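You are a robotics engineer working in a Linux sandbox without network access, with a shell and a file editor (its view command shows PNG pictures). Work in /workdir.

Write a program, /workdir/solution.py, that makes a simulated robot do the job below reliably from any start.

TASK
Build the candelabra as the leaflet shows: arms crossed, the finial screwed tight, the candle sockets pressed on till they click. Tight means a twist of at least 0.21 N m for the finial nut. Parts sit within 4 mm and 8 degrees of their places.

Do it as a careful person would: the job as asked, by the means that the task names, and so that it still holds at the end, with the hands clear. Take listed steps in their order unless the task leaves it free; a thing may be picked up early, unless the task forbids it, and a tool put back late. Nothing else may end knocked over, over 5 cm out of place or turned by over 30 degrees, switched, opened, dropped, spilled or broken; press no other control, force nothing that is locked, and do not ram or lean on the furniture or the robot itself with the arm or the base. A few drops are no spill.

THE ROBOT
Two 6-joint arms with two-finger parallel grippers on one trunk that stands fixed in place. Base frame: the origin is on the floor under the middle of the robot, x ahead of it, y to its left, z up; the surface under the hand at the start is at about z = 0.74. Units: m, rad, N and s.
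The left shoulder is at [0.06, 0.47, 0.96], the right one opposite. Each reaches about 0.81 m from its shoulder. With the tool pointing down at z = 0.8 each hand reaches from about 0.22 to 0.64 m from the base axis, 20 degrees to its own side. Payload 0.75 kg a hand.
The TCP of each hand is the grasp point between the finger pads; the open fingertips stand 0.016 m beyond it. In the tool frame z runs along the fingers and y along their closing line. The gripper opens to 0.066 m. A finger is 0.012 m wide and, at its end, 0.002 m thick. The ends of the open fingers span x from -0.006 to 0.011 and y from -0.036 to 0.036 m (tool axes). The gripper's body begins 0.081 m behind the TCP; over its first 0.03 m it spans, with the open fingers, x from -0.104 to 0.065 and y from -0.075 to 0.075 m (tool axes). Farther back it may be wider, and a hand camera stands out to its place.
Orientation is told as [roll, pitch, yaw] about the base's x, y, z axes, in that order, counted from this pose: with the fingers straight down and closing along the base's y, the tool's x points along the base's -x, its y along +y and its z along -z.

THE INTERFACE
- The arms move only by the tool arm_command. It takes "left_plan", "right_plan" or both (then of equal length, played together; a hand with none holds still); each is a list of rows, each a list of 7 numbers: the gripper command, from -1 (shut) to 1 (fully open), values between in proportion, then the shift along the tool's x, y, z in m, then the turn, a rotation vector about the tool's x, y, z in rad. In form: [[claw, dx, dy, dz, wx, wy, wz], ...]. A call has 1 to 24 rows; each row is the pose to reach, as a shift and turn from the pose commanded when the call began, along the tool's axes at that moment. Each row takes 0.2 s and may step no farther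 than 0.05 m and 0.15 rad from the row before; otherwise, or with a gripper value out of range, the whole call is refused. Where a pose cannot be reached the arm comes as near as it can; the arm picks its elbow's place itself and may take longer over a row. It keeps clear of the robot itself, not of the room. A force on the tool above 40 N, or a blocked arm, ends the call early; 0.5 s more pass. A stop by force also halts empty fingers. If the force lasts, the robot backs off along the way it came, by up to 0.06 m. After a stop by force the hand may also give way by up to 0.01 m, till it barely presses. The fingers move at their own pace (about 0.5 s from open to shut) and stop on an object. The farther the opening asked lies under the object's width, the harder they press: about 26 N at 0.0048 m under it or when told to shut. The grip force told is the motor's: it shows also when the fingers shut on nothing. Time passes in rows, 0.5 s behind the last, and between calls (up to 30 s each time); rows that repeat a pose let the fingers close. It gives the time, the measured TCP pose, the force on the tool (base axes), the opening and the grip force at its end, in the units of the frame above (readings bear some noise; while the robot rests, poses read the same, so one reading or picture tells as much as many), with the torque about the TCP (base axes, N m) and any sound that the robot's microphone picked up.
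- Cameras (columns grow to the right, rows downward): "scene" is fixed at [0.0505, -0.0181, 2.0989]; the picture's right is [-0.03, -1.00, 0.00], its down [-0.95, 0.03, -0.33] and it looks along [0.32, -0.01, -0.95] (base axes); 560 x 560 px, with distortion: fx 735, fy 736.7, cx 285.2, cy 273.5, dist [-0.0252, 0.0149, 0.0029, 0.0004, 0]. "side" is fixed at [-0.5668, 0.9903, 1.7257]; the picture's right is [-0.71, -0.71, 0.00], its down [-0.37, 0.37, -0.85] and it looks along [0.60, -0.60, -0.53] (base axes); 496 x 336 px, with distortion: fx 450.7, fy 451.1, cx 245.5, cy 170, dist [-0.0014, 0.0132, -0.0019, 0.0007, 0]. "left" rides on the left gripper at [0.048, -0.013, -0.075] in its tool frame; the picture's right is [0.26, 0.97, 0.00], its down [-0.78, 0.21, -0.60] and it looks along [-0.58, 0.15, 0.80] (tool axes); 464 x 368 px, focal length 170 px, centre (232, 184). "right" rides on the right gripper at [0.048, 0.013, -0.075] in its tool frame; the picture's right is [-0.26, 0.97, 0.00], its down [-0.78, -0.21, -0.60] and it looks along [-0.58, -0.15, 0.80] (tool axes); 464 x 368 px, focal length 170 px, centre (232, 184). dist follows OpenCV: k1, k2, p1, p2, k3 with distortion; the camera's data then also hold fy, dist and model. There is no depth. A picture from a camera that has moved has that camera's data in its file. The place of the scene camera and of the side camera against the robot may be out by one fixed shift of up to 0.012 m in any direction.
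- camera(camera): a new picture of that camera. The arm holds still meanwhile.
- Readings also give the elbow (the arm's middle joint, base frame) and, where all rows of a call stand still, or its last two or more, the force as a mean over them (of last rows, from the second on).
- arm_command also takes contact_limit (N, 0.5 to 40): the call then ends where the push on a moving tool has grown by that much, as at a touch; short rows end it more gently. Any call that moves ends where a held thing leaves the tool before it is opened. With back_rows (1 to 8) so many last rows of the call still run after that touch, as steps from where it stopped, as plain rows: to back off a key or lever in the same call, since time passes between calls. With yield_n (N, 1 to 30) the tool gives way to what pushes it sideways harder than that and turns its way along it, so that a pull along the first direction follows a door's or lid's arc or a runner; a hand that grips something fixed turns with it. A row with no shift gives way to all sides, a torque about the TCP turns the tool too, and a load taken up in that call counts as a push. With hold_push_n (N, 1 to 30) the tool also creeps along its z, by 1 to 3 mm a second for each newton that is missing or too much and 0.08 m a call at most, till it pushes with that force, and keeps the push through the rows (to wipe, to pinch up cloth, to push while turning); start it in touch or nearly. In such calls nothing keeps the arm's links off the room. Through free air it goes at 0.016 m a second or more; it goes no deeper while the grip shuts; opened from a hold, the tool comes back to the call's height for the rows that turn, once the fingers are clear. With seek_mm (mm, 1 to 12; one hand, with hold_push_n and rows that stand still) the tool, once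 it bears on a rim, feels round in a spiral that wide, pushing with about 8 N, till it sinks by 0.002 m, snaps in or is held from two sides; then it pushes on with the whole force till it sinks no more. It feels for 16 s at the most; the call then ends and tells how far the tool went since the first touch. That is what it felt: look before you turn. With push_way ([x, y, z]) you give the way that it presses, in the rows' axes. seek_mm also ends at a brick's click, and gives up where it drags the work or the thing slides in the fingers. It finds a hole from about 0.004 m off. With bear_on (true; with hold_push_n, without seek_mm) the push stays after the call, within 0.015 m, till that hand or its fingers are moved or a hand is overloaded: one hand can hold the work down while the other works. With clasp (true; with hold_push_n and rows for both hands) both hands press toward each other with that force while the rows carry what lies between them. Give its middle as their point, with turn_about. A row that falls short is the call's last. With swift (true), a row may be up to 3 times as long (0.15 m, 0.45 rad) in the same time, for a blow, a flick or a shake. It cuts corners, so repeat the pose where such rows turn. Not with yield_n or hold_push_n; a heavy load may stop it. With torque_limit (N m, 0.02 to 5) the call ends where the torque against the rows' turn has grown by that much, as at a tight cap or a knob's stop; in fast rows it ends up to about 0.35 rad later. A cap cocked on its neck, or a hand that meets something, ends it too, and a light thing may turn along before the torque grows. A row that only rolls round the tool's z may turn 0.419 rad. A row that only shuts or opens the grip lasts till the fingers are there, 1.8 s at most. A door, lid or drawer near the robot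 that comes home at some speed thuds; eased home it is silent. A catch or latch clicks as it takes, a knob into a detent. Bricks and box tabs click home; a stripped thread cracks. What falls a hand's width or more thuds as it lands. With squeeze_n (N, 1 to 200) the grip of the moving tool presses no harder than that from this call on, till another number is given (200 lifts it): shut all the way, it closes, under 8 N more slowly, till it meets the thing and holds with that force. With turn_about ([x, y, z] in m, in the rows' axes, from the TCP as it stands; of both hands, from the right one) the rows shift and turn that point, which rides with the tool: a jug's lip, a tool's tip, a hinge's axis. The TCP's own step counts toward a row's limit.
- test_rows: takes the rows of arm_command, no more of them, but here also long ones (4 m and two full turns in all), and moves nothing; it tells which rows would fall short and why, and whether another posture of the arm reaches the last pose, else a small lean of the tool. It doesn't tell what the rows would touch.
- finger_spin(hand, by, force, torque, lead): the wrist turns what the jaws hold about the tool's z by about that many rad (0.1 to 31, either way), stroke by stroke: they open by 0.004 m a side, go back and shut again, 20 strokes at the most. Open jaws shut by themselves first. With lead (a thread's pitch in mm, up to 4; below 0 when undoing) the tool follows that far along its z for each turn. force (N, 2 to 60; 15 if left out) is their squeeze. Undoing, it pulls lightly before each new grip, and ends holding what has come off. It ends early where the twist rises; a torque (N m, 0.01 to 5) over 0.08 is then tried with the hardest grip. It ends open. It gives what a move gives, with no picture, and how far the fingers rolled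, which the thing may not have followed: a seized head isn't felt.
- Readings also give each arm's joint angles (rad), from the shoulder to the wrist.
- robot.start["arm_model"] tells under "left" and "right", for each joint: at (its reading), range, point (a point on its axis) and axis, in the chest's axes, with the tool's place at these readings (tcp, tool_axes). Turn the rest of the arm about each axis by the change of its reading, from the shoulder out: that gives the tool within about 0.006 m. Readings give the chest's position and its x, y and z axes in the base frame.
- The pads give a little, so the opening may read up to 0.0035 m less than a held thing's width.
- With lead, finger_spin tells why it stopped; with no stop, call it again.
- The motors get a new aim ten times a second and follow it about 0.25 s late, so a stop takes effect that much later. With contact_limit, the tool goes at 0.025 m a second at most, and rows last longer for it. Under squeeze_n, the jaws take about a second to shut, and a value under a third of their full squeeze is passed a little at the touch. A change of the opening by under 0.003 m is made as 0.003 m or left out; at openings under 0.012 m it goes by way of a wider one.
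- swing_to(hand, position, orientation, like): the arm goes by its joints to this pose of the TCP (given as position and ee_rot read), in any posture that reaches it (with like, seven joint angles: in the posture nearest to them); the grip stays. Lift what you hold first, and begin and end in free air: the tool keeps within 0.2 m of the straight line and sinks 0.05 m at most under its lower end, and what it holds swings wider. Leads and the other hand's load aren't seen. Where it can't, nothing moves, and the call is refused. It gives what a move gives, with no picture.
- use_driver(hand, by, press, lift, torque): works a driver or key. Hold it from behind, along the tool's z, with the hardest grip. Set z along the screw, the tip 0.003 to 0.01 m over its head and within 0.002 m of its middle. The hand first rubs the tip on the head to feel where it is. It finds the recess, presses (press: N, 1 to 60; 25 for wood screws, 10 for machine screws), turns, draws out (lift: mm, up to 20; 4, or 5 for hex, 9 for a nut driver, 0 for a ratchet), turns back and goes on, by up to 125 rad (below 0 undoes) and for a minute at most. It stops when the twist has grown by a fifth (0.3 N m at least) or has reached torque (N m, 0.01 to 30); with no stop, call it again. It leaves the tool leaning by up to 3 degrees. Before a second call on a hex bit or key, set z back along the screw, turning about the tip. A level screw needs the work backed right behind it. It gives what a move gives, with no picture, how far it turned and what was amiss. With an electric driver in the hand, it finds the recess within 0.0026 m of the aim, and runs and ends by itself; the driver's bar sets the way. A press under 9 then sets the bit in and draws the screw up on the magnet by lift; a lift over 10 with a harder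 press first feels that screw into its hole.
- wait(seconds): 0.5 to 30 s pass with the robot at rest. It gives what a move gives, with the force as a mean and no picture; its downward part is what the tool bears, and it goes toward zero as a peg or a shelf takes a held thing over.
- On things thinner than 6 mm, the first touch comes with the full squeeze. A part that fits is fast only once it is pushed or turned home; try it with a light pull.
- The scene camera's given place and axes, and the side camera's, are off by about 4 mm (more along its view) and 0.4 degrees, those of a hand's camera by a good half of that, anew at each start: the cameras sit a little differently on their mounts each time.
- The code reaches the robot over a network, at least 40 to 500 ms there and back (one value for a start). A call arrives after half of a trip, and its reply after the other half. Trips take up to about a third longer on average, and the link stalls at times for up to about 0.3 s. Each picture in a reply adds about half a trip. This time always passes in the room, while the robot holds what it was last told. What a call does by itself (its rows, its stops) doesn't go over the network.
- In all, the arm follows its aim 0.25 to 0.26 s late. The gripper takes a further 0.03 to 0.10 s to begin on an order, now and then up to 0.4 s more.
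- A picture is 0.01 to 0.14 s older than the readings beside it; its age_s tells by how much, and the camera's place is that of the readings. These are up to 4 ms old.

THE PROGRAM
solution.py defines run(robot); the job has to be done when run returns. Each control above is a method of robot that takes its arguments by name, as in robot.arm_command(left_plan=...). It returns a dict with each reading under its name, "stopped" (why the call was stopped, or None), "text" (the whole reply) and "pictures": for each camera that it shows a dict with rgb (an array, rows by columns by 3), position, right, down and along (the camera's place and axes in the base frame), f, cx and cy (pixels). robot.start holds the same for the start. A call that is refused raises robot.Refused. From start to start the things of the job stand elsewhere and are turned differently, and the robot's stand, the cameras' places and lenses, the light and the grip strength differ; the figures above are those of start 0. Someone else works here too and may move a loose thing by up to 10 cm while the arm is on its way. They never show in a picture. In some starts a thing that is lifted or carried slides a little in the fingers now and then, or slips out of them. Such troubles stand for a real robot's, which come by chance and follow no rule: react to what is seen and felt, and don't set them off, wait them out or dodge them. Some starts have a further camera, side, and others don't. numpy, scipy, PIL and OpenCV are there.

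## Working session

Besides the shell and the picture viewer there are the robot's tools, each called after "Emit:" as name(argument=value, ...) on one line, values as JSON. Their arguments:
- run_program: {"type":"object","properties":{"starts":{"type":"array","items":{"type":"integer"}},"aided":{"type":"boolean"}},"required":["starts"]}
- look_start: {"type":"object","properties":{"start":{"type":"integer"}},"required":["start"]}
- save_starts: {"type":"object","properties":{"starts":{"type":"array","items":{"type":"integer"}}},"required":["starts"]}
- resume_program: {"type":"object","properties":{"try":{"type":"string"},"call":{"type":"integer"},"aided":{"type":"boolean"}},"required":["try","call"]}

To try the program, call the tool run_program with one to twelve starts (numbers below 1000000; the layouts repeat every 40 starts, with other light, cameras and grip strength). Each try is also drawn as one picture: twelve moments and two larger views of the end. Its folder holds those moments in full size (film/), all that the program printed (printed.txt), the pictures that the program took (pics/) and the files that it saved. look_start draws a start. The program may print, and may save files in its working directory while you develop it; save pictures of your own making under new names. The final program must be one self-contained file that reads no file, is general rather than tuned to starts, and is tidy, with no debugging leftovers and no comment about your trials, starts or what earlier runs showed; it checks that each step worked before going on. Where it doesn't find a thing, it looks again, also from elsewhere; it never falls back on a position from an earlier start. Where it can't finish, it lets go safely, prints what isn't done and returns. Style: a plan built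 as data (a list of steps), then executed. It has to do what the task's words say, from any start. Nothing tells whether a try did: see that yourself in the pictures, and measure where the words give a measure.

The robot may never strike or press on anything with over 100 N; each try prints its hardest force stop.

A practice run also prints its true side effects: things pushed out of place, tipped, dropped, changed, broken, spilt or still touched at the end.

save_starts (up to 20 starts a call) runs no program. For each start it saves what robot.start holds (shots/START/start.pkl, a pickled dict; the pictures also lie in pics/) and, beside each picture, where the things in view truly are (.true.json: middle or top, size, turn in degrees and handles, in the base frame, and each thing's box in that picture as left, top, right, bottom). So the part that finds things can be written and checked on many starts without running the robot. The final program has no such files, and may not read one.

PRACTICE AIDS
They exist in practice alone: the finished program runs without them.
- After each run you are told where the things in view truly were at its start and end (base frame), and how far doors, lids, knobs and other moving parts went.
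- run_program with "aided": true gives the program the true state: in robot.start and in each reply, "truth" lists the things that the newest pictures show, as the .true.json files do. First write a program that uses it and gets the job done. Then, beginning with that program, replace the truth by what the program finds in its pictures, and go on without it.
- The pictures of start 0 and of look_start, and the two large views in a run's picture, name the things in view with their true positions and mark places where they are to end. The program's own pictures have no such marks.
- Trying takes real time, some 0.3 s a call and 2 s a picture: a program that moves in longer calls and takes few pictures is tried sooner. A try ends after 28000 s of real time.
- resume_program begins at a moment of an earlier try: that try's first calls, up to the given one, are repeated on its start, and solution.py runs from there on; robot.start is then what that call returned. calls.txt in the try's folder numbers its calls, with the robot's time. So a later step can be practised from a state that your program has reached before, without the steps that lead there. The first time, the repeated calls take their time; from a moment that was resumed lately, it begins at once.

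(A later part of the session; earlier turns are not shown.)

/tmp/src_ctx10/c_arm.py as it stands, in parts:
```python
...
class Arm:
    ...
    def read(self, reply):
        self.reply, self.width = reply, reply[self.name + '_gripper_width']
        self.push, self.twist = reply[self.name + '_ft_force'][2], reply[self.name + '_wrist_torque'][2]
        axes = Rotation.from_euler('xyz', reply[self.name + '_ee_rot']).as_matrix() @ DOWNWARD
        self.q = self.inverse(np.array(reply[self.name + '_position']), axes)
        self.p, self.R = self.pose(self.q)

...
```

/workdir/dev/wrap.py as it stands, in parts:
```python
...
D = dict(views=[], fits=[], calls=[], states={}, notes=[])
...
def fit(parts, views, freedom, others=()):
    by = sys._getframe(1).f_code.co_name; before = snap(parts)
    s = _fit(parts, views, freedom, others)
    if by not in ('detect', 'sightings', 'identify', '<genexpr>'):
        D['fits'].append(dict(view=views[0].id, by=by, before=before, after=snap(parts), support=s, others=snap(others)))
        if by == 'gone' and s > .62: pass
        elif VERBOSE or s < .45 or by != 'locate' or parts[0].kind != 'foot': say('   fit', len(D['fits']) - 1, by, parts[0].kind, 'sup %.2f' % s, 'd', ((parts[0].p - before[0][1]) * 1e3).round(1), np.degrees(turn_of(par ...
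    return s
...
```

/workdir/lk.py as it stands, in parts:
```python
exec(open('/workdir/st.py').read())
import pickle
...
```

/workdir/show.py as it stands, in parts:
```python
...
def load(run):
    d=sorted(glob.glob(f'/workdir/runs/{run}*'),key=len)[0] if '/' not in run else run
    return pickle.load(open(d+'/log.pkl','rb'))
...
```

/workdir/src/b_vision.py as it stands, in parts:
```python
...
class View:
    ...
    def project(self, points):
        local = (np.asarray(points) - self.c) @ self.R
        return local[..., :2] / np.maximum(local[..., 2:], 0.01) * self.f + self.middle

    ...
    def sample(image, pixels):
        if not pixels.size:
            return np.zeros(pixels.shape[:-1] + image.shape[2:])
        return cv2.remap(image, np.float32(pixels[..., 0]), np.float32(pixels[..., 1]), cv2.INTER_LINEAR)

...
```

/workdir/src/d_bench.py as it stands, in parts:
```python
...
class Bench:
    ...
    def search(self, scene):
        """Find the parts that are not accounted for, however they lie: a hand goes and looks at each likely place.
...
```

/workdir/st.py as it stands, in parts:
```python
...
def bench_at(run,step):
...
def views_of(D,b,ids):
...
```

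```bash
cd /workdir; f(){ grep -v "find_due\|gone\|fit .* locate\|sink from\|find_candles" runs/$1/printed_full.txt | awk -v a=$2 -v b=$3 '{n=substr($1,2)+0; if(n>=a&&n<=b) print}' | cut -c1-${4:-170}; }; echo == 122; f 064_start122 905 1110; echo == 123; f 064_start123 690 885
```

```text
== 122
[906 1901s]    fit 2239 confirm socket sup 0.80 d [-0.7 -0.4  0. ] [0. 0. 0.]
[913 1911s]    fit 2240 gauge socket sup 0.90 d [-0.3 -0.2  0.1] [ 0.1 -0.2 -0. ]
[913 1911s]   held [ 3.5 -0.1 31.3] w 0.0268 gf 27.1
[914 1914s]   DROP socket [ 0.4153 -0.0222  0.9628] 8 11
[916 1917s] Could not put on socket 3: dropped.
[925 1934s]    fit 2241 find_foot foot sup 0.68 d [-0.7  1.8  0. ] [0. 0. 0.]
[936 1965s]    fit 2253 agreement socket sup 0.33 d [ 0.8 -0.2  0. ] [0. 0. 0.]
[936 1965s]    fit 2254 agreement socket sup 0.79 d [-0.4 -0.1  0. ] [0. 0. 0.]
[936 1965s]    fit 2255 agreement socket sup 0.63 d [0.2 0.1 0. ] [0. 0. 0.]
[936 1965s]    fit 2256 agreement socket sup 0.34 d [ 0.1 -0.2  0. ] [0. 0. 0.]
[936 1965s]    fit 2257 agreement socket sup 0.89 d [-0.3  0.2  0. ] [0. 0. 0.]
[936 1965s]    fit 2258 agreement socket sup 0.63 d [ 0.8 -0.2  0. ] [0. 0. 0.]
[936 1965s]    fit 2259 agreement socket sup 0.23 d [-0.2 -0.2  0. ] [0. 0. 0.]
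[936 1965s]    fit 2260 agreement socket sup 0.81 d [-0.5 -0.2  0. ] [0. 0. 0.]
[936 1965s]    fit 2261 agreement socket sup 0.72 d [0.6 0.1 0. ] [0. 0. 0.]
[936 1965s]    fit 2262 agreement socket sup 0.29 d [0.  0.1 0. ] [0. 0. 0.]
[936 1965s]    fit 2263 agreement socket sup 0.82 d [-0.8 -0.1  0. ] [0. 0. 0.]
[936 1965s]    fit 2264 agreement socket sup 0.56 d [ 0.8 -0.3  0. ] [0. 0. 0.]
[936 1965s]    fit 2265 agreement socket sup 0.24 d [ 0.5 -0.1  0. ] [0. 0. 0.]
[936 1965s]    fit 2266 agreement socket sup 0.46 d [-1.2 -0.3  0. ] [0. 0. 0.]
[936 1965s]    fit 2267 agreement socket sup 0.57 d [ 0.2 -0.5  0. ] [0. 0. 0.]
[936 1965s]    fit 2268 agreement socket sup 0.34 d [ 0.1 -0.2  0. ] [0. 0. 0.]
[936 1965s]    fit 2269 agreement socket sup 0.89 d [-0.3  0.2  0. ] [0. 0. 0.]
[936 1965s]    fit 2270 agreement socket sup 0.63 d [ 0.8 -0.2  0. ] [0. 0. 0.]
[944 1990s]    fit 2271 agreement socket sup 0.08 d [-0.1 -0.2  0. ] [0. 0. 0.]
[944 1990s]    fit 2272 agreement socket sup 0.09 d [-0.  -0.1  0. ] [0. 0. 0.]
[944 1990s]    fit 2273 agreement socket sup 0.36 d [-0.2  0.5  0. ] [0. 0. 0.]
[944 1990s]    fit 2274 agreement socket sup 0.22 d [-0.1  0.1  0. ] [0. 0. 0.]
[944 1990s]    fit 2275 agreement socket sup 0.01 d [0. 0. 0.] [0. 0. 0.]
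[944 1990s]    fit 2276 agreement socket sup 0.23 d [ 0.2 -0.2  0. ] [0. 0. 0.]
[944 1990s]    fit 2277 agreement socket sup 0.12 d [-0.   0.1  0. ] [0. 0. 0.]
[944 1990s]    fit 2278 agreement socket sup 0.06 d [0. 0. 0.] [0. 0. 0.]
[944 1990s]    fit 2279 agreement socket sup 0.20 d [-0.3 -0.2  0. ] [0. 0. 0.]
[944 1990s]    fit 2280 agreement socket sup 0.12 d [ 0.1 -0.   0. ] [0. 0. 0.]
[944 1990s]    fit 2281 agreement socket sup 0.05 d [0.  0.1 0. ] [0. 0. 0.]
[944 1990s]    fit 2282 agreement socket sup 0.17 d [-0.5 -0.2  0. ] [0. 0. 0.]
[944 1990s]    fit 2283 agreement socket sup 0.26 d [ 0.2 -0.   0. ] [0. 0. 0.]
[944 1990s]    fit 2284 agreement socket sup 0.07 d [-0.1  0.2  0. ] [0. 0. 0.]
[944 1990s]    fit 2285 agreement socket sup 0.33 d [-0.6  0.4  0. ] [0. 0. 0.]
[944 1990s]    fit 2286 agreement socket sup 0.24 d [-0. -0.  0.] [0. 0. 0.]
[944 1990s]    fit 2287 agreement socket sup 0.18 d [-0.2  0.2  0. ] [0. 0. 0.]
[944 1990s]    fit 2288 agreement socket sup 0.27 d [0.  0.1 0. ] [0. 0. 0.]
[944 1990s]    fit 2289 agreement socket sup 0.27 d [0.  0.2 0. ] [0. 0. 0.]
[944 1990s]    fit 2290 agreement socket sup 0.32 d [-0.2 -1.2  0. ] [0. 0. 0.]
[944 1990s]    fit 2291 agreement socket sup 0.13 d [-0.1 -0.1  0. ] [0. 0. 0.]
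[944 1990s]    fit 2292 agreement socket sup 0.27 d [ 0.1 -0.6  0. ] [0. 0. 0.]
[944 1990s]    fit 2293 agreement socket sup 0.20 d [-0.2  0.2  0. ] [0. 0. 0.]
[944 1990s]    fit 2294 agreement socket sup 0.16 d [-0.  -0.3  0. ] [0. 0. 0.]
[944 1990s]    fit 2295 agreement socket sup 0.08 d [ 0.1 -0.   0. ] [0. 0. 0.]
[944 1990s]    fit 2296 agreement socket sup 0.16 d [-0.1  0.   0. ] [0. 0. 0.]
[944 1990s]    fit 2297 agreement socket sup 0.09 d [0.  0.1 0. ] [0. 0. 0.]
[944 1990s]    fit 2298 agreement socket sup 0.09 d [0.1 0.  0. ] [0. 0. 0.]
[944 1990s]    fit 2299 agreement socket sup 0.09 d [-0.  -0.1  0. ] [0. 0. 0.]
[944 1990s]    fit 2300 agreement socket sup 0.12 d [0.  0.1 0. ] [0. 0. 0.]
[944 1990s]    fit 2301 agreement socket sup 0.23 d [0.2 0.1 0. ] [0. 0. 0.]
[944 1990s]    fit 2302 agreement socket sup 0.08 d [-0.2  0.1  0. ] [0. 0. 0.]
[944 1990s]    fit 2303 agreement socket sup 0.20 d [ 0.1 -0.1  0. ] [0. 0. 0.]
[944 1990s]    fit 2304 agreement socket sup 0.20 d [0.  0.2 0. ] [0. 0. 0.]
[944 1990s]    fit 2305 agreement socket sup 0.06 d [0.1 0.2 0. ] [0. 0. 0.]
[944 1990s]    fit 2306 agreement socket sup 0.24 d [ 0.  -0.2  0. ] [0. 0. 0.]
[944 1990s]    fit 2307 agreement socket sup 0.16 d [-0.2  0.2  0. ] [0. 0. 0.]
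[944 1990s]    fit 2308 agreement socket sup 0.01 d [0.  0.1 0. ] [0. 0. 0.]
[944 1990s]    fit 2309 agreement socket sup 0.26 d [ 0.2 -0.2  0. ] [0. 0. 0.]
[944 1990s]    fit 2310 agreement socket sup 0.05 d [-0.2  0.1  0. ] [0. 0. 0.]
[944 1990s]    fit 2311 agreement socket sup 0.09 d [-0.  0.  0.] [0. 0. 0.]
[944 1990s]    fit 2312 agreement socket sup 0.12 d [0.1 0.  0. ] [0. 0. 0.]
[944 1990s]    fit 2313 agreement socket sup 0.06 d [0.  0.1 0. ] [0. 0. 0.]
[944 1990s]    fit 2314 agreement socket sup 0.07 d [0.1 0.1 0. ] [0. 0. 0.]
[944 1990s]    fit 2315 agreement socket sup 0.10 d [-0.1 -0.1  0. ] [0. 0. 0.]
[944 1990s]    fit 2316 agreement socket sup 0.17 d [-0.1 -0.1  0. ] [0. 0. 0.]
[944 1990s]    fit 2317 agreement socket sup 0.08 d [-0.  -0.1  0. ] [0. 0. 0.]
[944 1990s]    fit 2318 agreement socket sup 0.12 d [-0.   0.2  0. ] [0. 0. 0.]
[944 1990s]    fit 2319 agreement socket sup 0.21 d [-0.2 -0.1  0. ] [0. 0. 0.]
[944 1990s]    fit 2320 agreement socket sup 0.13 d [-0.1  0.1  0. ] [0. 0. 0.]
[944 1990s]    fit 2321 agreement socket sup 0.19 d [-0.  -0.2  0. ] [0. 0. 0.]
[944 1990s]    fit 2322 agreement socket sup 0.23 d [-0.1  0.   0. ] [0. 0. 0.]
[944 1990s]    fit 2323 agreement socket sup 0.16 d [ 0.1 -0.1  0. ] [0. 0. 0.]
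[944 1990s]    fit 2324 agreement socket sup 0.22 d [-0.   0.1  0. ] [0. 0. 0.]
[944 1990s]    fit 2325 agreement socket sup 0.29 d [-0.3 -0.5  0. ] [0. 0. 0.]
[944 1990s]    fit 2326 agreement socket sup 0.19 d [ 0.1 -0.8  0. ] [0. 0. 0.]
[944 1990s]    fit 2327 agreement socket sup 0.15 d [-0.2  0.   0. ] [0. 0. 0.]
[944 1990s]    fit 2328 agreement socket sup 0.14 d [0.  0.1 0. ] [0. 0. 0.]
[944 1990s]    fit 2329 agreement socket sup 0.16 d [ 0.2 -0.1  0. ] [0. 0. 0.]
[944 1990s]    fit 2330 agreement socket sup 0.31 d [0.  0.2 0. ] [0. 0. 0.]
[944 1990s]    fit 2331 agreement socket sup 0.04 d [0.  0.1 0. ] [0. 0. 0.]
[944 1990s]    fit 2332 agreement socket sup 0.15 d [0.  0.1 0. ] [0. 0. 0.]
[944 1990s]    fit 2333 agreement socket sup 0.11 d [ 0.1 -0.   0. ] [0. 0. 0.]
[944 1990s]    fit 2334 agreement socket sup 0.11 d [-0.1 -0.   0. ] [0. 0. 0.]
[944 1990s]    fit 2335 agreement socket sup 0.05 d [0. 0. 0.] [0. 0. 0.]
[944 1990s]    fit 2336 agreement socket sup 0.14 d [0.1 0.1 0. ] [0. 0. 0.]
[944 1990s]    fit 2337 agreement socket sup 0.24 d [-0.2 -0.1  0. ] [0. 0. 0.]
[944 1990s]    fit 2338 agreement socket sup 0.06 d [0.1 0.1 0. ] [0. 0. 0.]
[944 1990s]    fit 2339 agreement socket sup 0.29 d [0.1 0.1 0. ] [0. 0. 0.]
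[944 1990s]    fit 2340 agreement socket sup 0.31 d [-0.2 -0.1  0. ] [0. 0. 0.]
[944 1990s]    fit 2341 agreement socket sup 0.13 d [0.2 0.  0. ] [0. 0. 0.]
[944 1990s]    fit 2342 agreement socket sup 0.21 d [0.1 0.2 0. ] [0. 0. 0.]
[944 1990s]    fit 2343 agreement socket sup 0.18 d [-0.1 -0.2  0. ] [0. 0. 0.]
[944 1990s]    fit 2344 agreement socket sup 0.06 d [ 0.  -0.1  0. ] [0. 0. 0.]
[944 1990s]    fit 2345 agreement socket sup 0.26 d [0.1 0.5 0. ] [0. 0. 0.]
[944 1990s]    fit 2346 agreement socket sup 0.08 d [0.  0.2 0. ] [0. 0. 0.]
[944 1990s]    fit 2347 agreement socket sup 0.03 d [ 0.1 -0.1  0. ] [0. 0. 0.]
[944 1990s]    fit 2348 agreement socket sup 0.36 d [-0.1  0.   0. ] [0. 0. 0.]
[944 1990s]    fit 2349 agreement socket sup 0.53 d [0.1 0.3 0. ] [0. 0. 0.]
[944 1990s]    fit 2350 agreement socket sup 0.30 d [0.  0.1 0. ] [0. 0. 0.]
[944 1990s]    fit 2351 agreement socket sup 0.46 d [ 0.  -0.4  0. ] [0. 0. 0.]
[944 1990s]    fit 2352 agreement socket sup 0.03 d [-0.   0.1  0. ] [0. 0. 0.]
[944 1990s]    fit 2353 agreement socket sup 0.26 d [-0.2 -0.2  0. ] [0. 0. 0.]
[944 1990s]    fit 2354 agreement socket sup 0.25 d [0.3 0.1 0. ] [0. 0. 0.]
[944 1990s]    fit 2355 agreement socket sup 0.10 d [ 0. -0.  0.] [0. 0. 0.]
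[944 1990s]    fit 2356 agreement socket sup 0.31 d [-0.1  0.   0. ] [0. 0. 0.]
[944 1990s]    fit 2357 agreement socket sup 0.28 d [ 0.  -0.2  0. ] [0. 0. 0.]
[944 1990s]    fit 2358 agreement socket sup 0.12 d [0.1 0.  0. ] [0. 0. 0.]
[944 1990s]    fit 2359 agreement socket sup 0.07 d [0.  0.1 0. ] [0. 0. 0.]
[944 1990s]    fit 2360 agreement socket sup 0.47 d [-0.  0.  0.] [0. 0. 0.]
[944 1990s]    fit 2361 agreement socket sup 0.16 d [-0.1  0.   0. ] [0. 0. 0.]
[944 1990s]    fit 2362 agreement socket sup 0.08 d [0.1 0.3 0. ] [0. 0. 0.]
[944 1990s]    fit 2363 agreement socket sup 0.20 d [-0.1 -0.2  0. ] [0. 0. 0.]
[944 1990s]    fit 2364 agreement socket sup 0.52 d [ 0. -0.  0.] [0. 0. 0.]
[944 1990s]    fit 2365 agreement socket sup 0.44 d [-0.3 -0.5  0. ] [0. 0. 0.]
[944 1990s]    fit 2366 agreement socket sup 0.49 d [0.3 0.4 0. ] [0. 0. 0.]
[944 1990s]    fit 2367 agreement socket sup 0.16 d [0.1 0.  0. ] [0. 0. 0.]
[944 1990s]    fit 2368 agreement socket sup 0.04 d [-0.  0.  0.] [0. 0. 0.]
[944 1990s]    fit 2369 agreement socket sup 0.38 d [-0. -0.  0.] [0. 0. 0.]
[944 1990s]    fit 2370 agreement socket sup 0.08 d [-0.1  0.1  0. ] [0. 0. 0.]
[944 1990s]    fit 2371 agreement socket sup 0.20 d [0.  0.4 0. ] [0. 0. 0.]
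[944 1990s]    fit 2372 agreement socket sup 0.40 d [ 0.2 -0.   0. ] [0. 0. 0.]
[944 1990s]    fit 2373 agreement socket sup 0.15 d [ 0.1 -0.2  0. ] [0. 0. 0.]
[944 1990s]    fit 2374 agreement socket sup 0.06 d [0. 0. 0.] [0. 0. 0.]
[944 1990s]    fit 2375 agreement socket sup 0.33 d [0.  0.1 0. ] [0. 0. 0.]
[944 1990s]    fit 2376 agreement socket sup 0.06 d [-0.   0.2  0. ] [0. 0. 0.]
[944 1990s]    fit 2377 agreement socket sup 0.43 d [-0.1 -0.2  0. ] [0. 0. 0.]
[944 1990s]    fit 2378 agreement socket sup 0.35 d [0.2 0.5 0. ] [0. 0. 0.]
[944 1990s]    fit 2379 agreement socket sup 0.25 d [ 0.  -0.1  0. ] [0. 0. 0.]
[944 1990s]    fit 2380 agreement socket sup 0.16 d [-0.3  0.   0. ] [0. 0. 0.]
[944 1990s]    fit 2381 agreement socket sup 0.42 d [0.2 0.1 0. ] [0. 0. 0.]
[944 1990s]    fit 2382 agreement socket sup 0.27 d [0.4 0.1 0. ] [0. 0. 0.]
[944 1990s]    fit 2383 agreement socket sup 0.31 d [-0.  -0.1  0. ] [0. 0. 0.]
[944 1990s]    fit 2384 agreement socket sup 0.38 d [0.2 0.1 0. ] [0. 0. 0.]
[944 1990s]    fit 2385 agreement socket sup 0.24 d [-0.  0.  0.] [0. 0. 0.]
[944 1990s]    fit 2386 agreement socket sup 0.05 d [-0.2 -0.3  0. ] [0. 0. 0.]
[944 1990s]    fit 2387 agreement socket sup 0.20 d [0.  0.1 0. ] [0. 0. 0.]
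[944 1990s]    fit 2388 agreement socket sup 0.13 d [ 0.1 -0.2  0. ] [0. 0. 0.]
[944 1990s]    fit 2389 agreement socket sup 0.00 d [0. 0. 0.] [0. 0. 0.]
[944 1990s]    fit 2390 agreement socket sup 0.30 d [-0.   0.1  0. ] [0. 0. 0.]
[944 1990s]    fit 2391 agreement socket sup 0.03 d [0. 0. 0.] [0. 0. 0.]
[944 1990s]    fit 2392 agreement socket sup 0.01 d [-0. -0.  0.] [0. 0. 0.]
[944 1990s]    fit 2393 agreement socket sup 0.31 d [-0. -0.  0.] [0. 0. 0.]
[944 1990s]    fit 2394 agreement socket sup 0.53 d [-0. -0.  0.] [0. 0. 0.]
[944 1990s]    fit 2395 agreement socket sup 0.68 d [-0.   0.1  0. ] [0. 0. 0.]
[944 1990s]    fit 2396 agreement socket sup 0.31 d [ 0.1 -0.1  0. ] [0. 0. 0.]
[944 1990s]    fit 2397 agreement socket sup 0.29 d [-0.1 -0.   0. ] [0. 0. 0.]
[944 1990s]    fit 2398 agreement socket sup 0.07 d [-0.2 -0.   0. ] [0. 0. 0.]
[944 1990s]    fit 2399 agreement socket sup 0.16 d [0.2 0.  0. ] [0. 0. 0.]
[944 1990s]    fit 2400 agreement socket sup 0.04 d [-0.   0.2  0. ] [0. 0. 0.]
[944 1990s]    fit 2401 agreement socket sup 0.06 d [-0.  -0.1  0. ] [0. 0. 0.]
[944 1990s]    fit 2402 agreement socket sup 0.38 d [ 0. -0.  0.] [0. 0. 0.]
[944 1990s]    fit 2403 agreement socket sup 0.03 d [-0.   0.1  0. ] [0. 0. 0.]
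[944 1990s]    fit 2404 agreement socket sup 0.37 d [0.1 0.1 0. ] [0. 0. 0.]
[944 1990s]    fit 2405 agreement socket sup 0.35 d [-0.1 -0.1  0. ] [0. 0. 0.]
[944 1990s]    fit 2406 agreement socket sup 0.07 d [ 0.  -0.1  0. ] [0. 0. 0.]
[944 1990s]    fit 2407 agreement socket sup 0.10 d [-0.  -0.1  0. ] [0. 0. 0.]
[944 1990s]    fit 2408 agreement socket sup 0.25 d [0.1 0.2 0. ] [0. 0. 0.]
[944 1990s]    fit 2409 agreement socket sup 0.09 d [-0. -0.  0.] [0. 0. 0.]
[944 1990s]    fit 2410 agreement socket sup 0.13 d [0.1 0.  0. ] [0. 0. 0.]
[944 1990s]    fit 2411 agreement socket sup 0.39 d [0. 0. 0.] [0. 0. 0.]
[944 1990s]    fit 2412 agreement socket sup 0.34 d [-0.1 -0.1  0. ] [0. 0. 0.]
[944 1990s]    fit 2413 agreement socket sup 0.00 d [0. 0. 0.] [0. 0. 0.]
[944 1990s]    fit 2414 agreement socket sup 0.49 d [-0.2  0.1  0. ] [0. 0. 0.]
[944 1990s]    fit 2415 agreement socket sup 0.15 d [-0.  0.  0.] [0. 0. 0.]
[944 1990s]    fit 2416 agreement socket sup 0.08 d [-0.  0.  0.] [0. 0. 0.]
[944 1990s]    fit 2417 agreement socket sup 0.12 d [0.1 0.1 0. ] [0. 0. 0.]
[944 1990s]    fit 2418 agreement socket sup 0.19 d [ 0.1 -0.   0. ] [0. 0. 0.]
[944 1990s]    fit 2419 agreement socket sup 0.04 d [-0.  0.  0.] [0. 0. 0.]
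[944 1990s]    fit 2420 agreement socket sup 0.23 d [0.  0.1 0. ] [0. 0. 0.]
[944 1990s]    fit 2421 agreement socket sup 0.03 d [-0. -0.  0.] [0. 0. 0.]
[944 1990s]    fit 2422 agreement socket sup 0.14 d [-0.1 -0.2  0. ] [0. 0. 0.]
[944 1990s]    fit 2423 agreement socket sup 0.32 d [0.  0.1 0. ] [0. 0. 0.]
[944 1990s]    fit 2424 agreement socket sup 0.06 d [ 0. -0.  0.] [0. 0. 0.]
[944 1990s]    fit 2425 agreement socket sup 0.05 d [ 0. -0.  0.] [0. 0. 0.]
[944 1990s]    fit 2426 agreement socket sup 0.52 d [-0.1  0.   0. ] [0. 0. 0.]
[944 1990s]    fit 2427 agreement socket sup 0.03 d [0. 0. 0.] [0. 0. 0.]
[944 1990s]    fit 2428 agreement socket sup 0.05 d [-0.  -0.1  0. ] [0. 0. 0.]
[944 1990s]    fit 2429 agreement socket sup 0.25 d [0.1 0.1 0. ] [0. 0. 0.]
[944 1990s]    fit 2430 agreement socket sup 0.07 d [ 0.1 -0.1  0. ] [0. 0. 0.]
[944 1990s]    fit 2431 agreement socket sup 0.02 d [ 0.1 -0.1  0. ] [0. 0. 0.]
[944 1990s]    fit 2432 agreement socket sup 0.41 d [0.  0.1 0. ] [0. 0. 0.]
[944 1990s]    fit 2433 agreement socket sup 0.45 d [-0.1  0.   0. ] [0. 0. 0.]
[944 1990s]    fit 2434 agreement socket sup 0.24 d [ 0.  -0.1  0. ] [0. 0. 0.]
[944 1990s]    fit 2435 agreement socket sup 0.31 d [-0.1 -0.1  0. ] [0. 0. 0.]
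[944 1990s]    fit 2436 agreement socket sup 0.05 d [0. 0. 0.] [0. 0. 0.]
[944 1990s]    fit 2437 agreement socket sup 0.05 d [-0.  -0.1  0. ] [0. 0. 0.]
[944 1990s]    fit 2438 agreement socket sup 0.18 d [0.1 0.2 0. ] [0. 0. 0.]
< truncated lines 195-5290 >
....2 -0.4  0. ] [0. 0. 0.]
[875 1760s]    fit 2617 agreement ring sup 0.10 d [-0.3 -0.1  0. ] [0. 0. 0.]
[875 1760s]    fit 2618 agreement ring sup 0.53 d [ 0.2 -0.2  0. ] [0. 0. 0.]
[875 1760s]    fit 2619 agreement ring sup 0.13 d [-0.1 -0.   0. ] [0. 0. 0.]
[875 1760s]    fit 2620 agreement ring sup 0.09 d [-0.1 -0.   0. ] [0. 0. 0.]
[875 1760s]    fit 2621 agreement ring sup 0.37 d [-0.1 -0.   0. ] [0. 0. 0.]
[875 1760s]    fit 2622 agreement ring sup 0.15 d [-0.   0.1  0. ] [0. 0. 0.]
[875 1760s]    fit 2623 agreement ring sup 0.42 d [ 0. -0.  0.] [0. 0. 0.]
[875 1760s]    fit 2624 agreement ring sup 0.40 d [0.1 0.1 0. ] [0. 0. 0.]
[875 1760s]    fit 2625 agreement ring sup 0.11 d [0. 0. 0.] [0. 0. 0.]
[875 1760s]    fit 2626 agreement ring sup 0.18 d [-0.2 -0.2  0. ] [0. 0. 0.]
[875 1760s]    fit 2627 agreement ring sup 0.33 d [-0.1 -0.1  0. ] [0. 0. 0.]
[875 1760s]    fit 2628 agreement ring sup 0.21 d [ 0.1 -0.2  0. ] [0. 0. 0.]
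[875 1760s]    fit 2629 agreement ring sup 0.28 d [0. 0. 0.] [0. 0. 0.]
[875 1760s]    fit 2630 agreement ring sup 0.35 d [0.2 0.  0. ] [0. 0. 0.]
[875 1760s]    fit 2631 agreement ring sup 0.39 d [-0.3 -0.1  0. ] [0. 0. 0.]
[875 1760s]    fit 2632 agreement ring sup 0.45 d [0.2 0.5 0. ] [0. 0. 0.]
[875 1760s]    fit 2633 agreement ring sup 0.55 d [-0. -0.  0.] [0. 0. 0.]
[875 1760s]    fit 2634 agreement ring sup 0.04 d [-0.1  0.1  0. ] [0. 0. 0.]
[875 1760s]    fit 2635 agreement ring sup 0.22 d [ 0.2 -0.   0. ] [0. 0. 0.]
[875 1760s]    fit 2636 agreement ring sup 0.51 d [-0.1 -0.1  0. ] [0. 0. 0.]
[875 1760s]    fit 2637 agreement ring sup 0.11 d [0.1 0.1 0. ] [0. 0. 0.]
[875 1760s]    fit 2638 agreement ring sup 0.18 d [0. 0. 0.] [0. 0. 0.]
[875 1760s]    fit 2639 agreement ring sup 0.44 d [-0.  -0.1  0. ] [0. 0. 0.]
[875 1760s]    fit 2640 agreement ring sup 0.21 d [ 0. -0.  0.] [0. 0. 0.]
[875 1760s]    fit 2641 agreement ring sup 0.38 d [ 0.  -0.1  0. ] [0. 0. 0.]
[875 1760s]    fit 2642 agreement ring sup 0.28 d [-0.1  0.1  0. ] [0. 0. 0.]
[875 1760s]    fit 2643 agreement ring sup 0.13 d [ 0.1 -0.2  0. ] [0. 0. 0.]
[875 1760s]    fit 2644 agreement ring sup 0.30 d [0. 0. 0.] [0. 0. 0.]
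[875 1760s]    fit 2645 agreement ring sup 0.32 d [-0.3 -0.3  0. ] [0. 0. 0.]
[875 1760s]    fit 2646 agreement ring sup 0.40 d [-0.4 -0.2  0. ] [0. 0. 0.]
[875 1760s]    fit 2647 agreement ring sup 0.43 d [-0.2  0.1  0. ] [0. 0. 0.]
[875 1760s]    fit 2648 agreement ring sup 0.36 d [ 0. -0.  0.] [0. 0. 0.]
[875 1760s]    fit 2649 agreement ring sup 0.07 d [-0.1 -0.1  0. ] [0. 0. 0.]
[875 1760s]    fit 2650 agreement ring sup 0.51 d [-0.   0.1  0. ] [0. 0. 0.]
[875 1760s]    fit 2651 agreement ring sup 0.54 d [-0.1 -0.1  0. ] [0. 0. 0.]
[875 1760s]    fit 2652 agreement ring sup 0.19 d [-0.1  0.   0. ] [0. 0. 0.]
[875 1760s]    fit 2653 agreement ring sup 0.21 d [ 0.  -0.1  0. ] [0. 0. 0.]
[875 1760s]    fit 2654 agreement ring sup 0.48 d [-0.  -0.1  0. ] [0. 0. 0.]
[875 1760s]    fit 2655 agreement ring sup 0.00 d [0. 0. 0.] [0. 0. 0.]
[875 1760s]    fit 2656 agreement ring sup 0.31 d [ 0. -0.  0.] [0. 0. 0.]
[875 1760s]    fit 2657 agreement ring sup 0.33 d [-0.1 -0.   0. ] [0. 0. 0.]
[875 1760s]    fit 2658 agreement ring sup 0.13 d [-0.1 -0.3  0. ] [0. 0. 0.]
[875 1760s]    fit 2659 agreement ring sup 0.36 d [0.1 0.2 0. ] [0. 0. 0.]
[875 1760s]    fit 2660 agreement ring sup 0.41 d [ 0.1 -0.   0. ] [0. 0. 0.]
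[875 1760s]    fit 2661 agreement ring sup 0.15 d [-0.1 -0.3  0. ] [0. 0. 0.]
[875 1760s]    fit 2662 agreement ring sup 0.20 d [-0. -0.  0.] [0. 0. 0.]
[875 1760s]    fit 2663 agreement ring sup 0.37 d [-0.1  0.1  0. ] [0. 0. 0.]
[875 1760s]    fit 2664 agreement ring sup 0.10 d [ 0.  -0.2  0. ] [0. 0. 0.]
[875 1760s]    fit 2665 agreement ring sup 0.22 d [ 0.2 -0.1  0. ] [0. 0. 0.]
[875 1760s]    fit 2666 agreement ring sup 0.43 d [-0. -0.  0.] [0. 0. 0.]
[875 1760s]    fit 2667 agreement ring sup 0.01 d [-0. -0.  0.] [0. 0. 0.]
[875 1760s]    fit 2668 agreement ring sup 0.34 d [ 0.1 -0.   0. ] [0. 0. 0.]
[875 1760s]    fit 2669 agreement ring sup 0.30 d [-0. -0.  0.] [0. 0. 0.]
[875 1760s]    fit 2670 agreement ring sup 0.00 d [0. 0. 0.] [0. 0. 0.]
[875 1760s]    fit 2671 agreement ring sup 0.46 d [-0.1 -0.   0. ] [0. 0. 0.]
[875 1760s]    fit 2672 agreement ring sup 0.31 d [ 0.1 -0.1  0. ] [0. 0. 0.]
[875 1760s]    fit 2673 agreement ring sup 0.00 d [0. 0. 0.] [0. 0. 0.]
[875 1760s]    fit 2674 agreement ring sup 0.23 d [-0.2 -0.   0. ] [0. 0. 0.]
[875 1760s]    fit 2675 agreement ring sup 0.55 d [-0.  -0.1  0. ] [0. 0. 0.]
[875 1760s]    fit 2676 agreement ring sup 0.09 d [0.1 0.1 0. ] [0. 0. 0.]
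[875 1760s]    fit 2677 agreement ring sup 0.39 d [-0.1 -0.   0. ] [0. 0. 0.]
[875 1760s]    fit 2678 agreement ring sup 0.42 d [-0.  0.  0.] [0. 0. 0.]
[875 1760s]    fit 2679 agreement ring sup 0.00 d [0. 0. 0.] [0. 0. 0.]
[875 1760s]    fit 2680 agreement ring sup 0.28 d [-0.  -0.1  0. ] [0. 0. 0.]
[875 1760s]    fit 2681 agreement ring sup 0.31 d [ 0.  -0.1  0. ] [0. 0. 0.]
[875 1760s]    fit 2682 agreement ring sup 0.38 d [-0.6 -0.3  0. ] [0. 0. 0.]
[875 1760s]    fit 2683 agreement ring sup 0.45 d [0.4 0.1 0. ] [0. 0. 0.]
[875 1760s]    fit 2684 agreement ring sup 0.43 d [-0.  0.  0.] [0. 0. 0.]
[875 1760s]    fit 2685 agreement ring sup 0.18 d [-0.  -0.1  0. ] [0. 0. 0.]
[875 1760s]    fit 2686 agreement ring sup 0.21 d [0.3 0.1 0. ] [0. 0. 0.]
[875 1760s]    fit 2687 agreement ring sup 0.40 d [-0. -0.  0.] [0. 0. 0.]
[875 1760s]    fit 2688 agreement ring sup 0.00 d [0. 0. 0.] [0. 0. 0.]
[875 1760s]    fit 2689 agreement ring sup 0.19 d [0.  0.1 0. ] [0. 0. 0.]
[875 1760s]    fit 2690 agreement ring sup 0.33 d [-0.1  0.1  0. ] [0. 0. 0.]
[875 1760s]    fit 2691 agreement ring sup 0.00 d [0. 0. 0.] [0. 0. 0.]
[875 1760s]    fit 2692 agreement ring sup 0.34 d [-0.1 -0.1  0. ] [0. 0. 0.]
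[875 1760s]    fit 2693 agreement ring sup 0.39 d [-0.  0.  0.] [0. 0. 0.]
[875 1760s]    fit 2694 agreement ring sup 0.00 d [0. 0. 0.] [0. 0. 0.]
[875 1760s]    fit 2695 agreement ring sup 0.38 d [0. 0. 0.] [0. 0. 0.]
[875 1760s]    fit 2696 agreement ring sup 0.33 d [0.1 0.  0. ] [0. 0. 0.]
[875 1760s]    fit 2697 agreement ring sup 0.32 d [-0.  -0.2  0. ] [0. 0. 0.]
[875 1760s]    fit 2698 agreement ring sup 0.43 d [-0.1  0.1  0. ] [0. 0. 0.]
[875 1760s]    fit 2699 agreement ring sup 0.37 d [0. 0. 0.] [0. 0. 0.]
[875 1760s]    fit 2700 agreement ring sup 0.00 d [0. 0. 0.] [0. 0. 0.]
[875 1760s]    fit 2701 agreement ring sup 0.26 d [ 0.1 -0.1  0. ] [0. 0. 0.]
[875 1760s]    fit 2702 agreement ring sup 0.39 d [0.1 0.  0. ] [0. 0. 0.]
[875 1760s]    fit 2703 agreement ring sup 0.32 d [ 0.1 -0.1  0. ] [0. 0. 0.]
[875 1760s]    fit 2704 agreement ring sup 0.25 d [-0.1 -0.   0. ] [0. 0. 0.]
[875 1760s]    fit 2705 agreement ring sup 0.39 d [0.1 0.  0. ] [0. 0. 0.]
[875 1760s]    fit 2706 agreement ring sup 0.00 d [0. 0. 0.] [0. 0. 0.]
[875 1760s]    fit 2707 agreement ring sup 0.25 d [-0.1  0.1  0. ] [0. 0. 0.]
[875 1760s]    fit 2708 agreement ring sup 0.40 d [-0.1  0.   0. ] [0. 0. 0.]
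[875 1760s]    fit 2709 agreement ring sup 0.12 d [ 0. -0.  0.] [0. 0. 0.]
[875 1760s]    fit 2710 agreement ring sup 0.43 d [ 0.2 -0.1  0. ] [0. 0. 0.]
[875 1760s]    fit 2711 agreement ring sup 0.31 d [0.1 0.  0. ] [0. 0. 0.]
[875 1760s]    fit 2712 agreement ring sup 0.09 d [-0.1  0.1  0. ] [0. 0. 0.]
[875 1760s]    fit 2713 agreement ring sup 0.14 d [-0.2  0.1  0. ] [0. 0. 0.]
[875 1760s]    fit 2714 agreement ring sup 0.37 d [-0.4  0.   0. ] [0. 0. 0.]
[875 1760s]    fit 2715 agreement ring sup 0.16 d [-0.1 -0.1  0. ] [0. 0. 0.]
[875 1760s]    fit 2716 agreement ring sup 0.29 d [ 0.3 -0.1  0. ] [0. 0. 0.]
[875 1760s]    fit 2717 agreement ring sup 0.69 d [-0.  0.  0.] [0. 0. 0.]
[875 1760s]    fit 2718 agreement ring sup 0.00 d [0. 0. 0.] [0. 0. 0.]
[875 1760s]    fit 2719 agreement ring sup 0.14 d [ 0.1 -0.1  0. ] [0. 0. 0.]
[875 1760s]    fit 2720 agreement ring sup 0.50 d [ 0. -0.  0.] [0. 0. 0.]
[875 1760s]    fit 2721 agreement ring sup 0.00 d [0. 0. 0.] [0. 0. 0.]
[875 1760s]    fit 2722 agreement ring sup 0.25 d [-0.   0.1  0. ] [0. 0. 0.]
[875 1760s]    fit 2723 agreement ring sup 0.37 d [ 0. -0.  0.] [0. 0. 0.]
[875 1760s]    fit 2724 agreement ring sup 0.00 d [0. 0. 0.] [0. 0. 0.]
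[875 1760s]    fit 2725 agreement ring sup 0.25 d [ 0.1 -0.   0. ] [0. 0. 0.]
[875 1760s]    fit 2726 agreement ring sup 0.32 d [ 0.1 -0.2  0. ] [0. 0. 0.]
[875 1760s]    fit 2727 agreement ring sup 0.08 d [-0. -0.  0.] [0. 0. 0.]
[875 1760s]    fit 2728 agreement ring sup 0.26 d [-0.  0.  0.] [0. 0. 0.]
[875 1760s]    fit 2729 agreement ring sup 0.38 d [-0.   0.1  0. ] [0. 0. 0.]
[875 1760s]    fit 2730 agreement ring sup 0.36 d [ 0.1 -0.1  0. ] [0. 0. 0.]
[875 1760s]    fit 2731 agreement ring sup 0.15 d [-0.1 -0.2  0. ] [0. 0. 0.]
[875 1760s]    fit 2732 agreement ring sup 0.68 d [-0.1  0.   0. ] [0. 0. 0.]
[875 1760s]    fit 2733 agreement ring sup 0.02 d [-0.  0.  0.] [0. 0. 0.]
[875 1760s]    fit 2734 agreement ring sup 0.26 d [-0.  0.  0.] [0. 0. 0.]
[875 1760s]    fit 2735 agreement ring sup 0.45 d [ 0.1 -0.   0. ] [0. 0. 0.]
[875 1760s]    fit 2736 agreement ring sup 0.31 d [-0.   0.1  0. ] [0. 0. 0.]
[875 1760s]    fit 2737 agreement ring sup 0.31 d [-0.1 -0.   0. ] [0. 0. 0.]
[875 1760s]    fit 2738 agreement ring sup 0.30 d [-0.2  0.   0. ] [0. 0. 0.]
[875 1760s]    fit 2739 agreement ring sup 0.00 d [0. 0. 0.] [0. 0. 0.]
[875 1760s]    fit 2740 agreement ring sup 0.51 d [ 0.  -0.1  0. ] [0. 0. 0.]
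[875 1760s]    fit 2741 agreement ring sup 0.56 d [0.1 0.  0. ] [0. 0. 0.]
[875 1760s]    fit 2742 agreement ring sup 0.33 d [-0.2 -0.1  0. ] [0. 0. 0.]
[875 1760s]    fit 2743 agreement ring sup 0.04 d [-0.1  0.1  0. ] [0. 0. 0.]
[875 1760s]    fit 2744 agreement ring sup 0.74 d [-0.2  0.3  0. ] [0. 0. 0.]
[875 1760s]    fit 2745 agreement ring sup 0.26 d [ 0.2 -0.2  0. ] [0. 0. 0.]
[875 1760s]    fit 2746 agreement ring sup 0.22 d [0.1 0.1 0. ] [0. 0. 0.]
[875 1760s]    fit 2747 agreement ring sup 0.64 d [ 0.  -0.1  0. ] [0. 0. 0.]
[875 1760s]    fit 2748 agreement ring sup 0.00 d [0. 0. 0.] [0. 0. 0.]
[875 1760s]    fit 2749 agreement ring sup 0.32 d [ 0.  -0.1  0. ] [0. 0. 0.]
[875 1760s]    fit 2750 agreement ring sup 0.36 d [-0.   0.1  0. ] [0. 0. 0.]
[875 1760s]    fit 2751 agreement ring sup 0.29 d [-0.1 -0.1  0. ] [0. 0. 0.]
[875 1760s]    fit 2752 agreement ring sup 0.40 d [-0.2  0.2  0. ] [0. 0. 0.]
[875 1760s]    fit 2753 agreement ring sup 0.41 d [ 0.2 -0.5  0. ] [0. 0. 0.]
[875 1760s]    fit 2754 agreement ring sup 0.18 d [0.  0.3 0. ] [0. 0. 0.]
[875 1760s]    fit 2755 agreement ring sup 0.40 d [ 0.1 -0.   0. ] [0. 0. 0.]
[875 1760s]    fit 2756 agreement ring sup 0.46 d [0.1 0.  0. ] [0. 0. 0.]
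[875 1760s]    fit 2757 agreement ring sup 0.30 d [-0.1 -0.2  0. ] [0. 0. 0.]
[875 1760s]    fit 2758 agreement ring sup 0.33 d [0.  0.1 0. ] [0. 0. 0.]
[875 1760s]    fit 2759 agreement ring sup 0.35 d [0.1 0.1 0. ] [0. 0. 0.]
[875 1760s]    fit 2760 agreement ring sup 0.23 d [ 0.  -0.1  0. ] [0. 0. 0.]
[875 1760s]    fit 2761 agreement ring sup 0.35 d [-0.2  0.1  0. ] [0. 0. 0.]
[875 1760s]    fit 2762 agreement ring sup 0.41 d [0.1 0.  0. ] [0. 0. 0.]
[875 1760s]    fit 2763 agreement ring sup 0.29 d [-0.3  0.   0. ] [0. 0. 0.]
[875 1760s]    fit 2764 agreement ring sup 0.00 d [0. 0. 0.] [0. 0. 0.]
[875 1760s]    fit 2765 agreement ring sup 0.22 d [ 0.  -0.1  0. ] [0. 0. 0.]
[875 1760s]    fit 2766 agreement ring sup 0.30 d [0. 0. 0.] [0. 0. 0.]
[875 1760s]    fit 2767 agreement ring sup 0.20 d [-0.1 -0.   0. ] [0. 0. 0.]
[875 1760s]    fit 2768 agreement ring sup 0.48 d [-0.1 -0.   0. ] [0. 0. 0.]
[875 1760s]    fit 2769 agreement ring sup 0.24 d [-0.   0.1  0. ] [0. 0. 0.]
[875 1760s]    fit 2770 agreement ring sup 0.42 d [ 0.2 -0.1  0. ] [0. 0. 0.]
[875 1760s]    fit 2771 agreement ring sup 0.27 d [ 0.1 -0.3  0. ] [0. 0. 0.]
[875 1760s]    fit 2772 agreement ring sup 0.32 d [0.  0.1 0. ] [0. 0. 0.]
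[875 1760s]    fit 2773 agreement ring sup 0.00 d [0. 0. 0.] [0. 0. 0.]
[875 1760s]    fit 2774 agreement ring sup 0.31 d [ 0.1 -0.   0. ] [0. 0. 0.]
[875 1760s]    fit 2775 agreement ring sup 0.00 d [0. 0. 0.] [0. 0. 0.]
[875 1760s]    fit 2776 agreement ring sup 0.29 d [-0.   0.1  0. ] [0. 0. 0.]
[875 1760s]    fit 2777 agreement ring sup 0.45 d [ 0.1 -0.   0. ] [0. 0. 0.]
[875 1760s]    fit 2778 agreement ring sup 0.30 d [-0.1  0.   0. ] [0. 0. 0.]
[875 1760s]    fit 2779 agreement ring sup 0.36 d [0.2 0.1 0. ] [0. 0. 0.]
[875 1760s]    fit 2780 agreement ring sup 0.48 d [ 0.  -0.1  0. ] [0. 0. 0.]
[875 1760s]    fit 2781 agreement ring sup 0.54 d [-0.1 -0.1  0. ] [0. 0. 0.]
[875 1760s]    fit 2782 agreement ring sup 0.24 d [ 0.1 -0.   0. ] [0. 0. 0.]
[875 1760s]    fit 2783 agreement ring sup 0.43 d [0.1 0.  0. ] [0. 0. 0.]
[875 1760s]    fit 2784 agreement ring sup 0.38 d [-0.  -0.1  0. ] [0. 0. 0.]
[875 1760s]    fit 2785 agreement ring sup 0.30 d [-0.3  0.1  0. ] [0. 0. 0.]
[875 1760s]    fit 2786 agreement ring sup 0.38 d [-0.1  0.1  0. ] [0. 0. 0.]
[875 1760s]    fit 2787 agreement ring sup 0.40 d [-0. -0.  0.] [0. 0. 0.]
[875 1760s]    fit 2788 agreement ring sup 0.25 d [ 0.1 -0.1  0. ] [0. 0. 0.]
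[875 1760s]    fit 2789 agreement ring sup 0.59 d [-0.2  0.2  0. ] [0. 0. 0.]
[875 1760s]    fit 2790 agreement ring sup 0.28 d [ 0.1 -0.2  0. ] [0. 0. 0.]
[875 1760s]    fit 2791 agreement ring sup 0.30 d [0.1 0.  0. ] [0. 0. 0.]
[875 1760s]    fit 2792 agreement ring sup 0.49 d [ 0.1 -0.1  0. ] [0. 0. 0.]
[875 1760s]    fit 2793 agreement ring sup 0.23 d [0. 0. 0.] [0. 0. 0.]
[875 1760s]    fit 2794 agreement ring sup 0.00 d [0. 0. 0.] [0. 0. 0.]
[875 1760s]    fit 2795 agreement ring sup 0.58 d [-0.1  0.1  0. ] [0. 0. 0.]
[875 1760s]    fit 2796 agreement ring sup 0.54 d [ 0. -0.  0.] [0. 0. 0.]
[875 1760s]    fit 2797 agreement ring sup 0.30 d [ 0. -0.  0.] [0. 0. 0.]
[875 1760s]    fit 2798 agreement ring sup 0.47 d [-0.6 -0.1  0. ] [0. 0. 0.]
[875 1760s]    fit 2799 agreement ring sup 0.00 d [0. 0. 0.] [0. 0. 0.]
[875 1760s]    fit 2800 agreement ring sup 0.20 d [0.2 0.1 0. ] [0. 0. 0.]
[875 1760s]    fit 2801 agreement ring sup 0.47 d [ 0.2 -0.1  0. ] [0. 0. 0.]
[875 1760s]    fit 2802 agreement ring sup 0.00 d [0. 0. 0.] [0. 0. 0.]
[875 1760s]    fit 2803 agreement ring sup 0.28 d [-0.1 -0.1  0. ] [0. 0. 0.]
[875 1760s]    fit 2804 agreement ring sup 0.55 d [-0. -0.  0.] [0. 0. 0.]
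[875 1760s]    fit 2805 agreement ring sup 0.00 d [1.4 1.5 0. ] [0. 0. 0.]
[875 1760s]    fit 2806 agreement ring sup 0.25 d [-0.4 -0.4  0. ] [0. 0. 0.]
[875 1760s]    fit 2807 identify ring 3 views sup 0.38 [0.3326 0.0507 0.747 ] tilt 180 yaw -30
[880 1786s]   ! arm_command ['stops so far: 1, the hardest at 46 N', 'stopped in row 11 (left hand): the force on the tool passed its limit at 46 N (the readings are from
[880 1786s] Could not put on drip ring 2: stopped in row 11 (left hand): the force on the tool passed its limit at 46 N (the readings are from after the stop); the comman
```

```bash
cd /workdir; sed -i "s/'identify', '<genexpr>')/'identify', '<genexpr>', 'agreement', '<listcomp>', 'find_due')/" dev/wrap.py
cat > lg.py <<'E'
#!/usr/bin/env python3
# lg.py RUN a b [max]: filtered, capped log
import sys,re
a,b=int(sys.argv[2]),int(sys.argv[3]); out=[]
for l in open(f'/workdir/runs/{sys.argv[1]}/printed_full.txt'):
    m=re.match(r'\[(\d+) ',l)
    if m and a<=int(m[1])<=b and not re.search(r'agreement|find_due|gone|locate|sink from|find_candles|find_foot|held \[|gauge|stops so far',l): out.append(re.sub(r' \d+s\]|  +',' ',l.rstrip())[:135])
n=int(sys.argv[4]) if len(sys.argv)>4 else 24
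print('\n'.join(out[:n]),'\n(%d more)'%(len(out)-n) if len(out)>n else '')
E
chmod +x lg.py; ./lg.py 064_start122 912 1100; ./lg.py 064_start123 690 885 16
```

```text
[914  DROP socket [ 0.4153 -0.0222 0.9628] 8 11
[916  Could not put on socket 3: dropped.
[944  fit 2532 identify socket 3 views sup 0.00 [ 0.4707 -0.2872 0.757 ] tilt 0 yaw 0
[952  fit 2785 identify socket 3 views sup 0.00 [ 0.5116 -0.1753 0.757 ] tilt 0 yaw 0
[959  fit 3074 identify socket 3 views sup 0.01 [ 0.4854 -0.2245 0.7545] tilt 75 yaw -59
[959  fit 3357 identify socket 3 views sup 0.52 [ 0.4662 -0.2632 0.7543] tilt 86 yaw -101
[966  fit 3613 identify socket 3 views sup 0.14 [ 0.3995 -0.2761 0.7864] tilt 54 yaw -49
[971  fit 3808 identify socket 2 views sup 0.54 [ 0.5092 -0.1243 0.7836] tilt 18 yaw 15
[979  fit 4049 identify socket 3 views sup 0.00 [ 0.4986 -0.1701 0.757 ] tilt 0 yaw 0
[1026  fit 4076 identify socket 1 views sup 0.30 [ 0.7069 -0.2771 0.7539] tilt 90 yaw -170
[1026  fit 4103 identify socket 1 views sup 0.34 [ 0.6968 -0.2936 0.7545] tilt 75 yaw 159
[1032  fit 4407 identify socket 3 views sup 0.00 [ 0.5461 -0.5987 0.757 ] tilt 0 yaw 0
[1038  fit 4552 identify socket 2 views sup 0.45 [ 0.1955 -0.5318 0.7545] tilt 75 yaw -84
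[1038  fit 4701 identify socket 2 views sup 0.49 [ 0.1802 -0.5549 0.7608] tilt 72 yaw -179
[1046  fit 4975 identify socket 3 views sup 0.55 [ 0.4923 -0.5223 0.7539] tilt 90 yaw 91
[1054  fit 5270 identify socket 3 views sup 0.17 [ 0.4953 -0.5971 0.7622] tilt 55 yaw -110
[1061  fit 5541 identify socket 3 views sup 0.54 [ 0.4389 -0.5307 0.7539] tilt 90 yaw 157
[1076  fit 5833 identify socket 3 views sup 0.56 [0.2735 0.0318 0.7545] tilt 75 yaw 178
[1090  fit 6104 identify socket 3 views sup 0.57 [ 0.2965 -0.0147 0.7683] tilt 57 yaw 55
[1099  Could not put on socket 3: stopped in row 6 (left hand): the force on the tool passed its limit at 45 N (the readings are from a 
[693  DROP ring [ 0.2857 -0.0271 1.018 ] 10 17
[695  Could not put on drip ring 2: dropped.
[723  fit 1417 identify ring 3 views sup 0.28 [ 0.2418 -0.377 0.7656] tilt 97 yaw 91
[730  fit 1568 identify ring 3 views sup 0.16 [ 0.5615 -0.3984 0.7674] tilt 129 yaw -159
[735  ! arm_command ['heard: thud']
[737  ! arm_command ['heard: thud, thud']
[745  fit 1803 identify ring 3 views sup 0.49 [0.3003 0.0147 0.8268] tilt 108 yaw -18
[792  fit 1806 identify ring 1 views sup 0.26 [ 0.6699 -0.1507 0.747 ] tilt 0 yaw 0
[798  fit 1809 identify ring 1 views sup 0.32 [0.7063 0.2313 0.747 ] tilt 180 yaw 180
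[803  fit 1812 identify ring 1 views sup 0.00 [ 0.5294 -0.5947 0.747 ] tilt 0 yaw 0
[816  fit 1999 identify ring 3 views sup 0.37 [0.2611 0.0128 0.747 ] tilt 0 yaw 0
[830  fit 2222 identify ring 3 views sup 0.54 [0.2945 0.0022 0.7699] tilt 14 yaw 134
[845  fit 2412 identify ring 3 views sup 0.55 [ 0.3315 -0.0319 0.747 ] tilt 180 yaw -150
[860  fit 2608 identify ring 3 views sup 0.56 [0.3619 0.0095 0.747 ] tilt 180 yaw -90
[875  fit 2807 identify ring 3 views sup 0.38 [0.3326 0.0507 0.747 ] tilt 180 yaw -30
[880  Could not put on drip ring 2: stopped in row 11 (left hand): the force on the tool passed its limit at 46 N (the readings are fro 
```

```bash
cd /workdir; cat > sc.py <<'E'
# sc.py run:call ... first scene picture after that call, with accepted/identified places marked
exec(open('/workdir/st.py').read())
ims=[]
for a in sys.argv[1:]:
    run,n=a.split(':'); D=load(run); n=int(n); b=bench_at(run,1)
    i=next(i for i,v in enumerate(D['views']) if v['h']=='scene' and v['n']>=n); v=views_of(D,b,[i])[0]
    X,Y=np.meshgrid(np.arange(.88,.1,-.00135),np.arange(.62,-.66,-.00135),indexing='ij')
    im=np.uint8(255*(v.sample(v.rgb,v.project(np.dstack([X,Y,0*X+.755])))/255)**.8)
    for x in np.arange(.2,.9,.1): cv2.putText(im,'%.1f'%x,(0,int((.88-x)/.00135)+4),0,.4,(255,255,0),1)
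    for y in np.arange(-.6,.61,.1): cv2.putText(im,'%.1f'%y,(int((.62-y)/.00135)-12,im.shape[0]-4),0,.4,(255,255,0),1)
    cv2.putText(im,a,(40,14),0,.5,(255,0,0),2); ims.append(im); del D
ims+=[0*ims[0]]*(len(ims)%2)
cv2.imwrite('v/m.png',np.vstack([np.hstack(ims[k:k+2]) for k in range(0,len(ims),2)])[...,::-1])
E
python3 sc.py 064_start122:916 064_start129:1359 064_start132:863 064_start106:804
```

```text
(no output)
```

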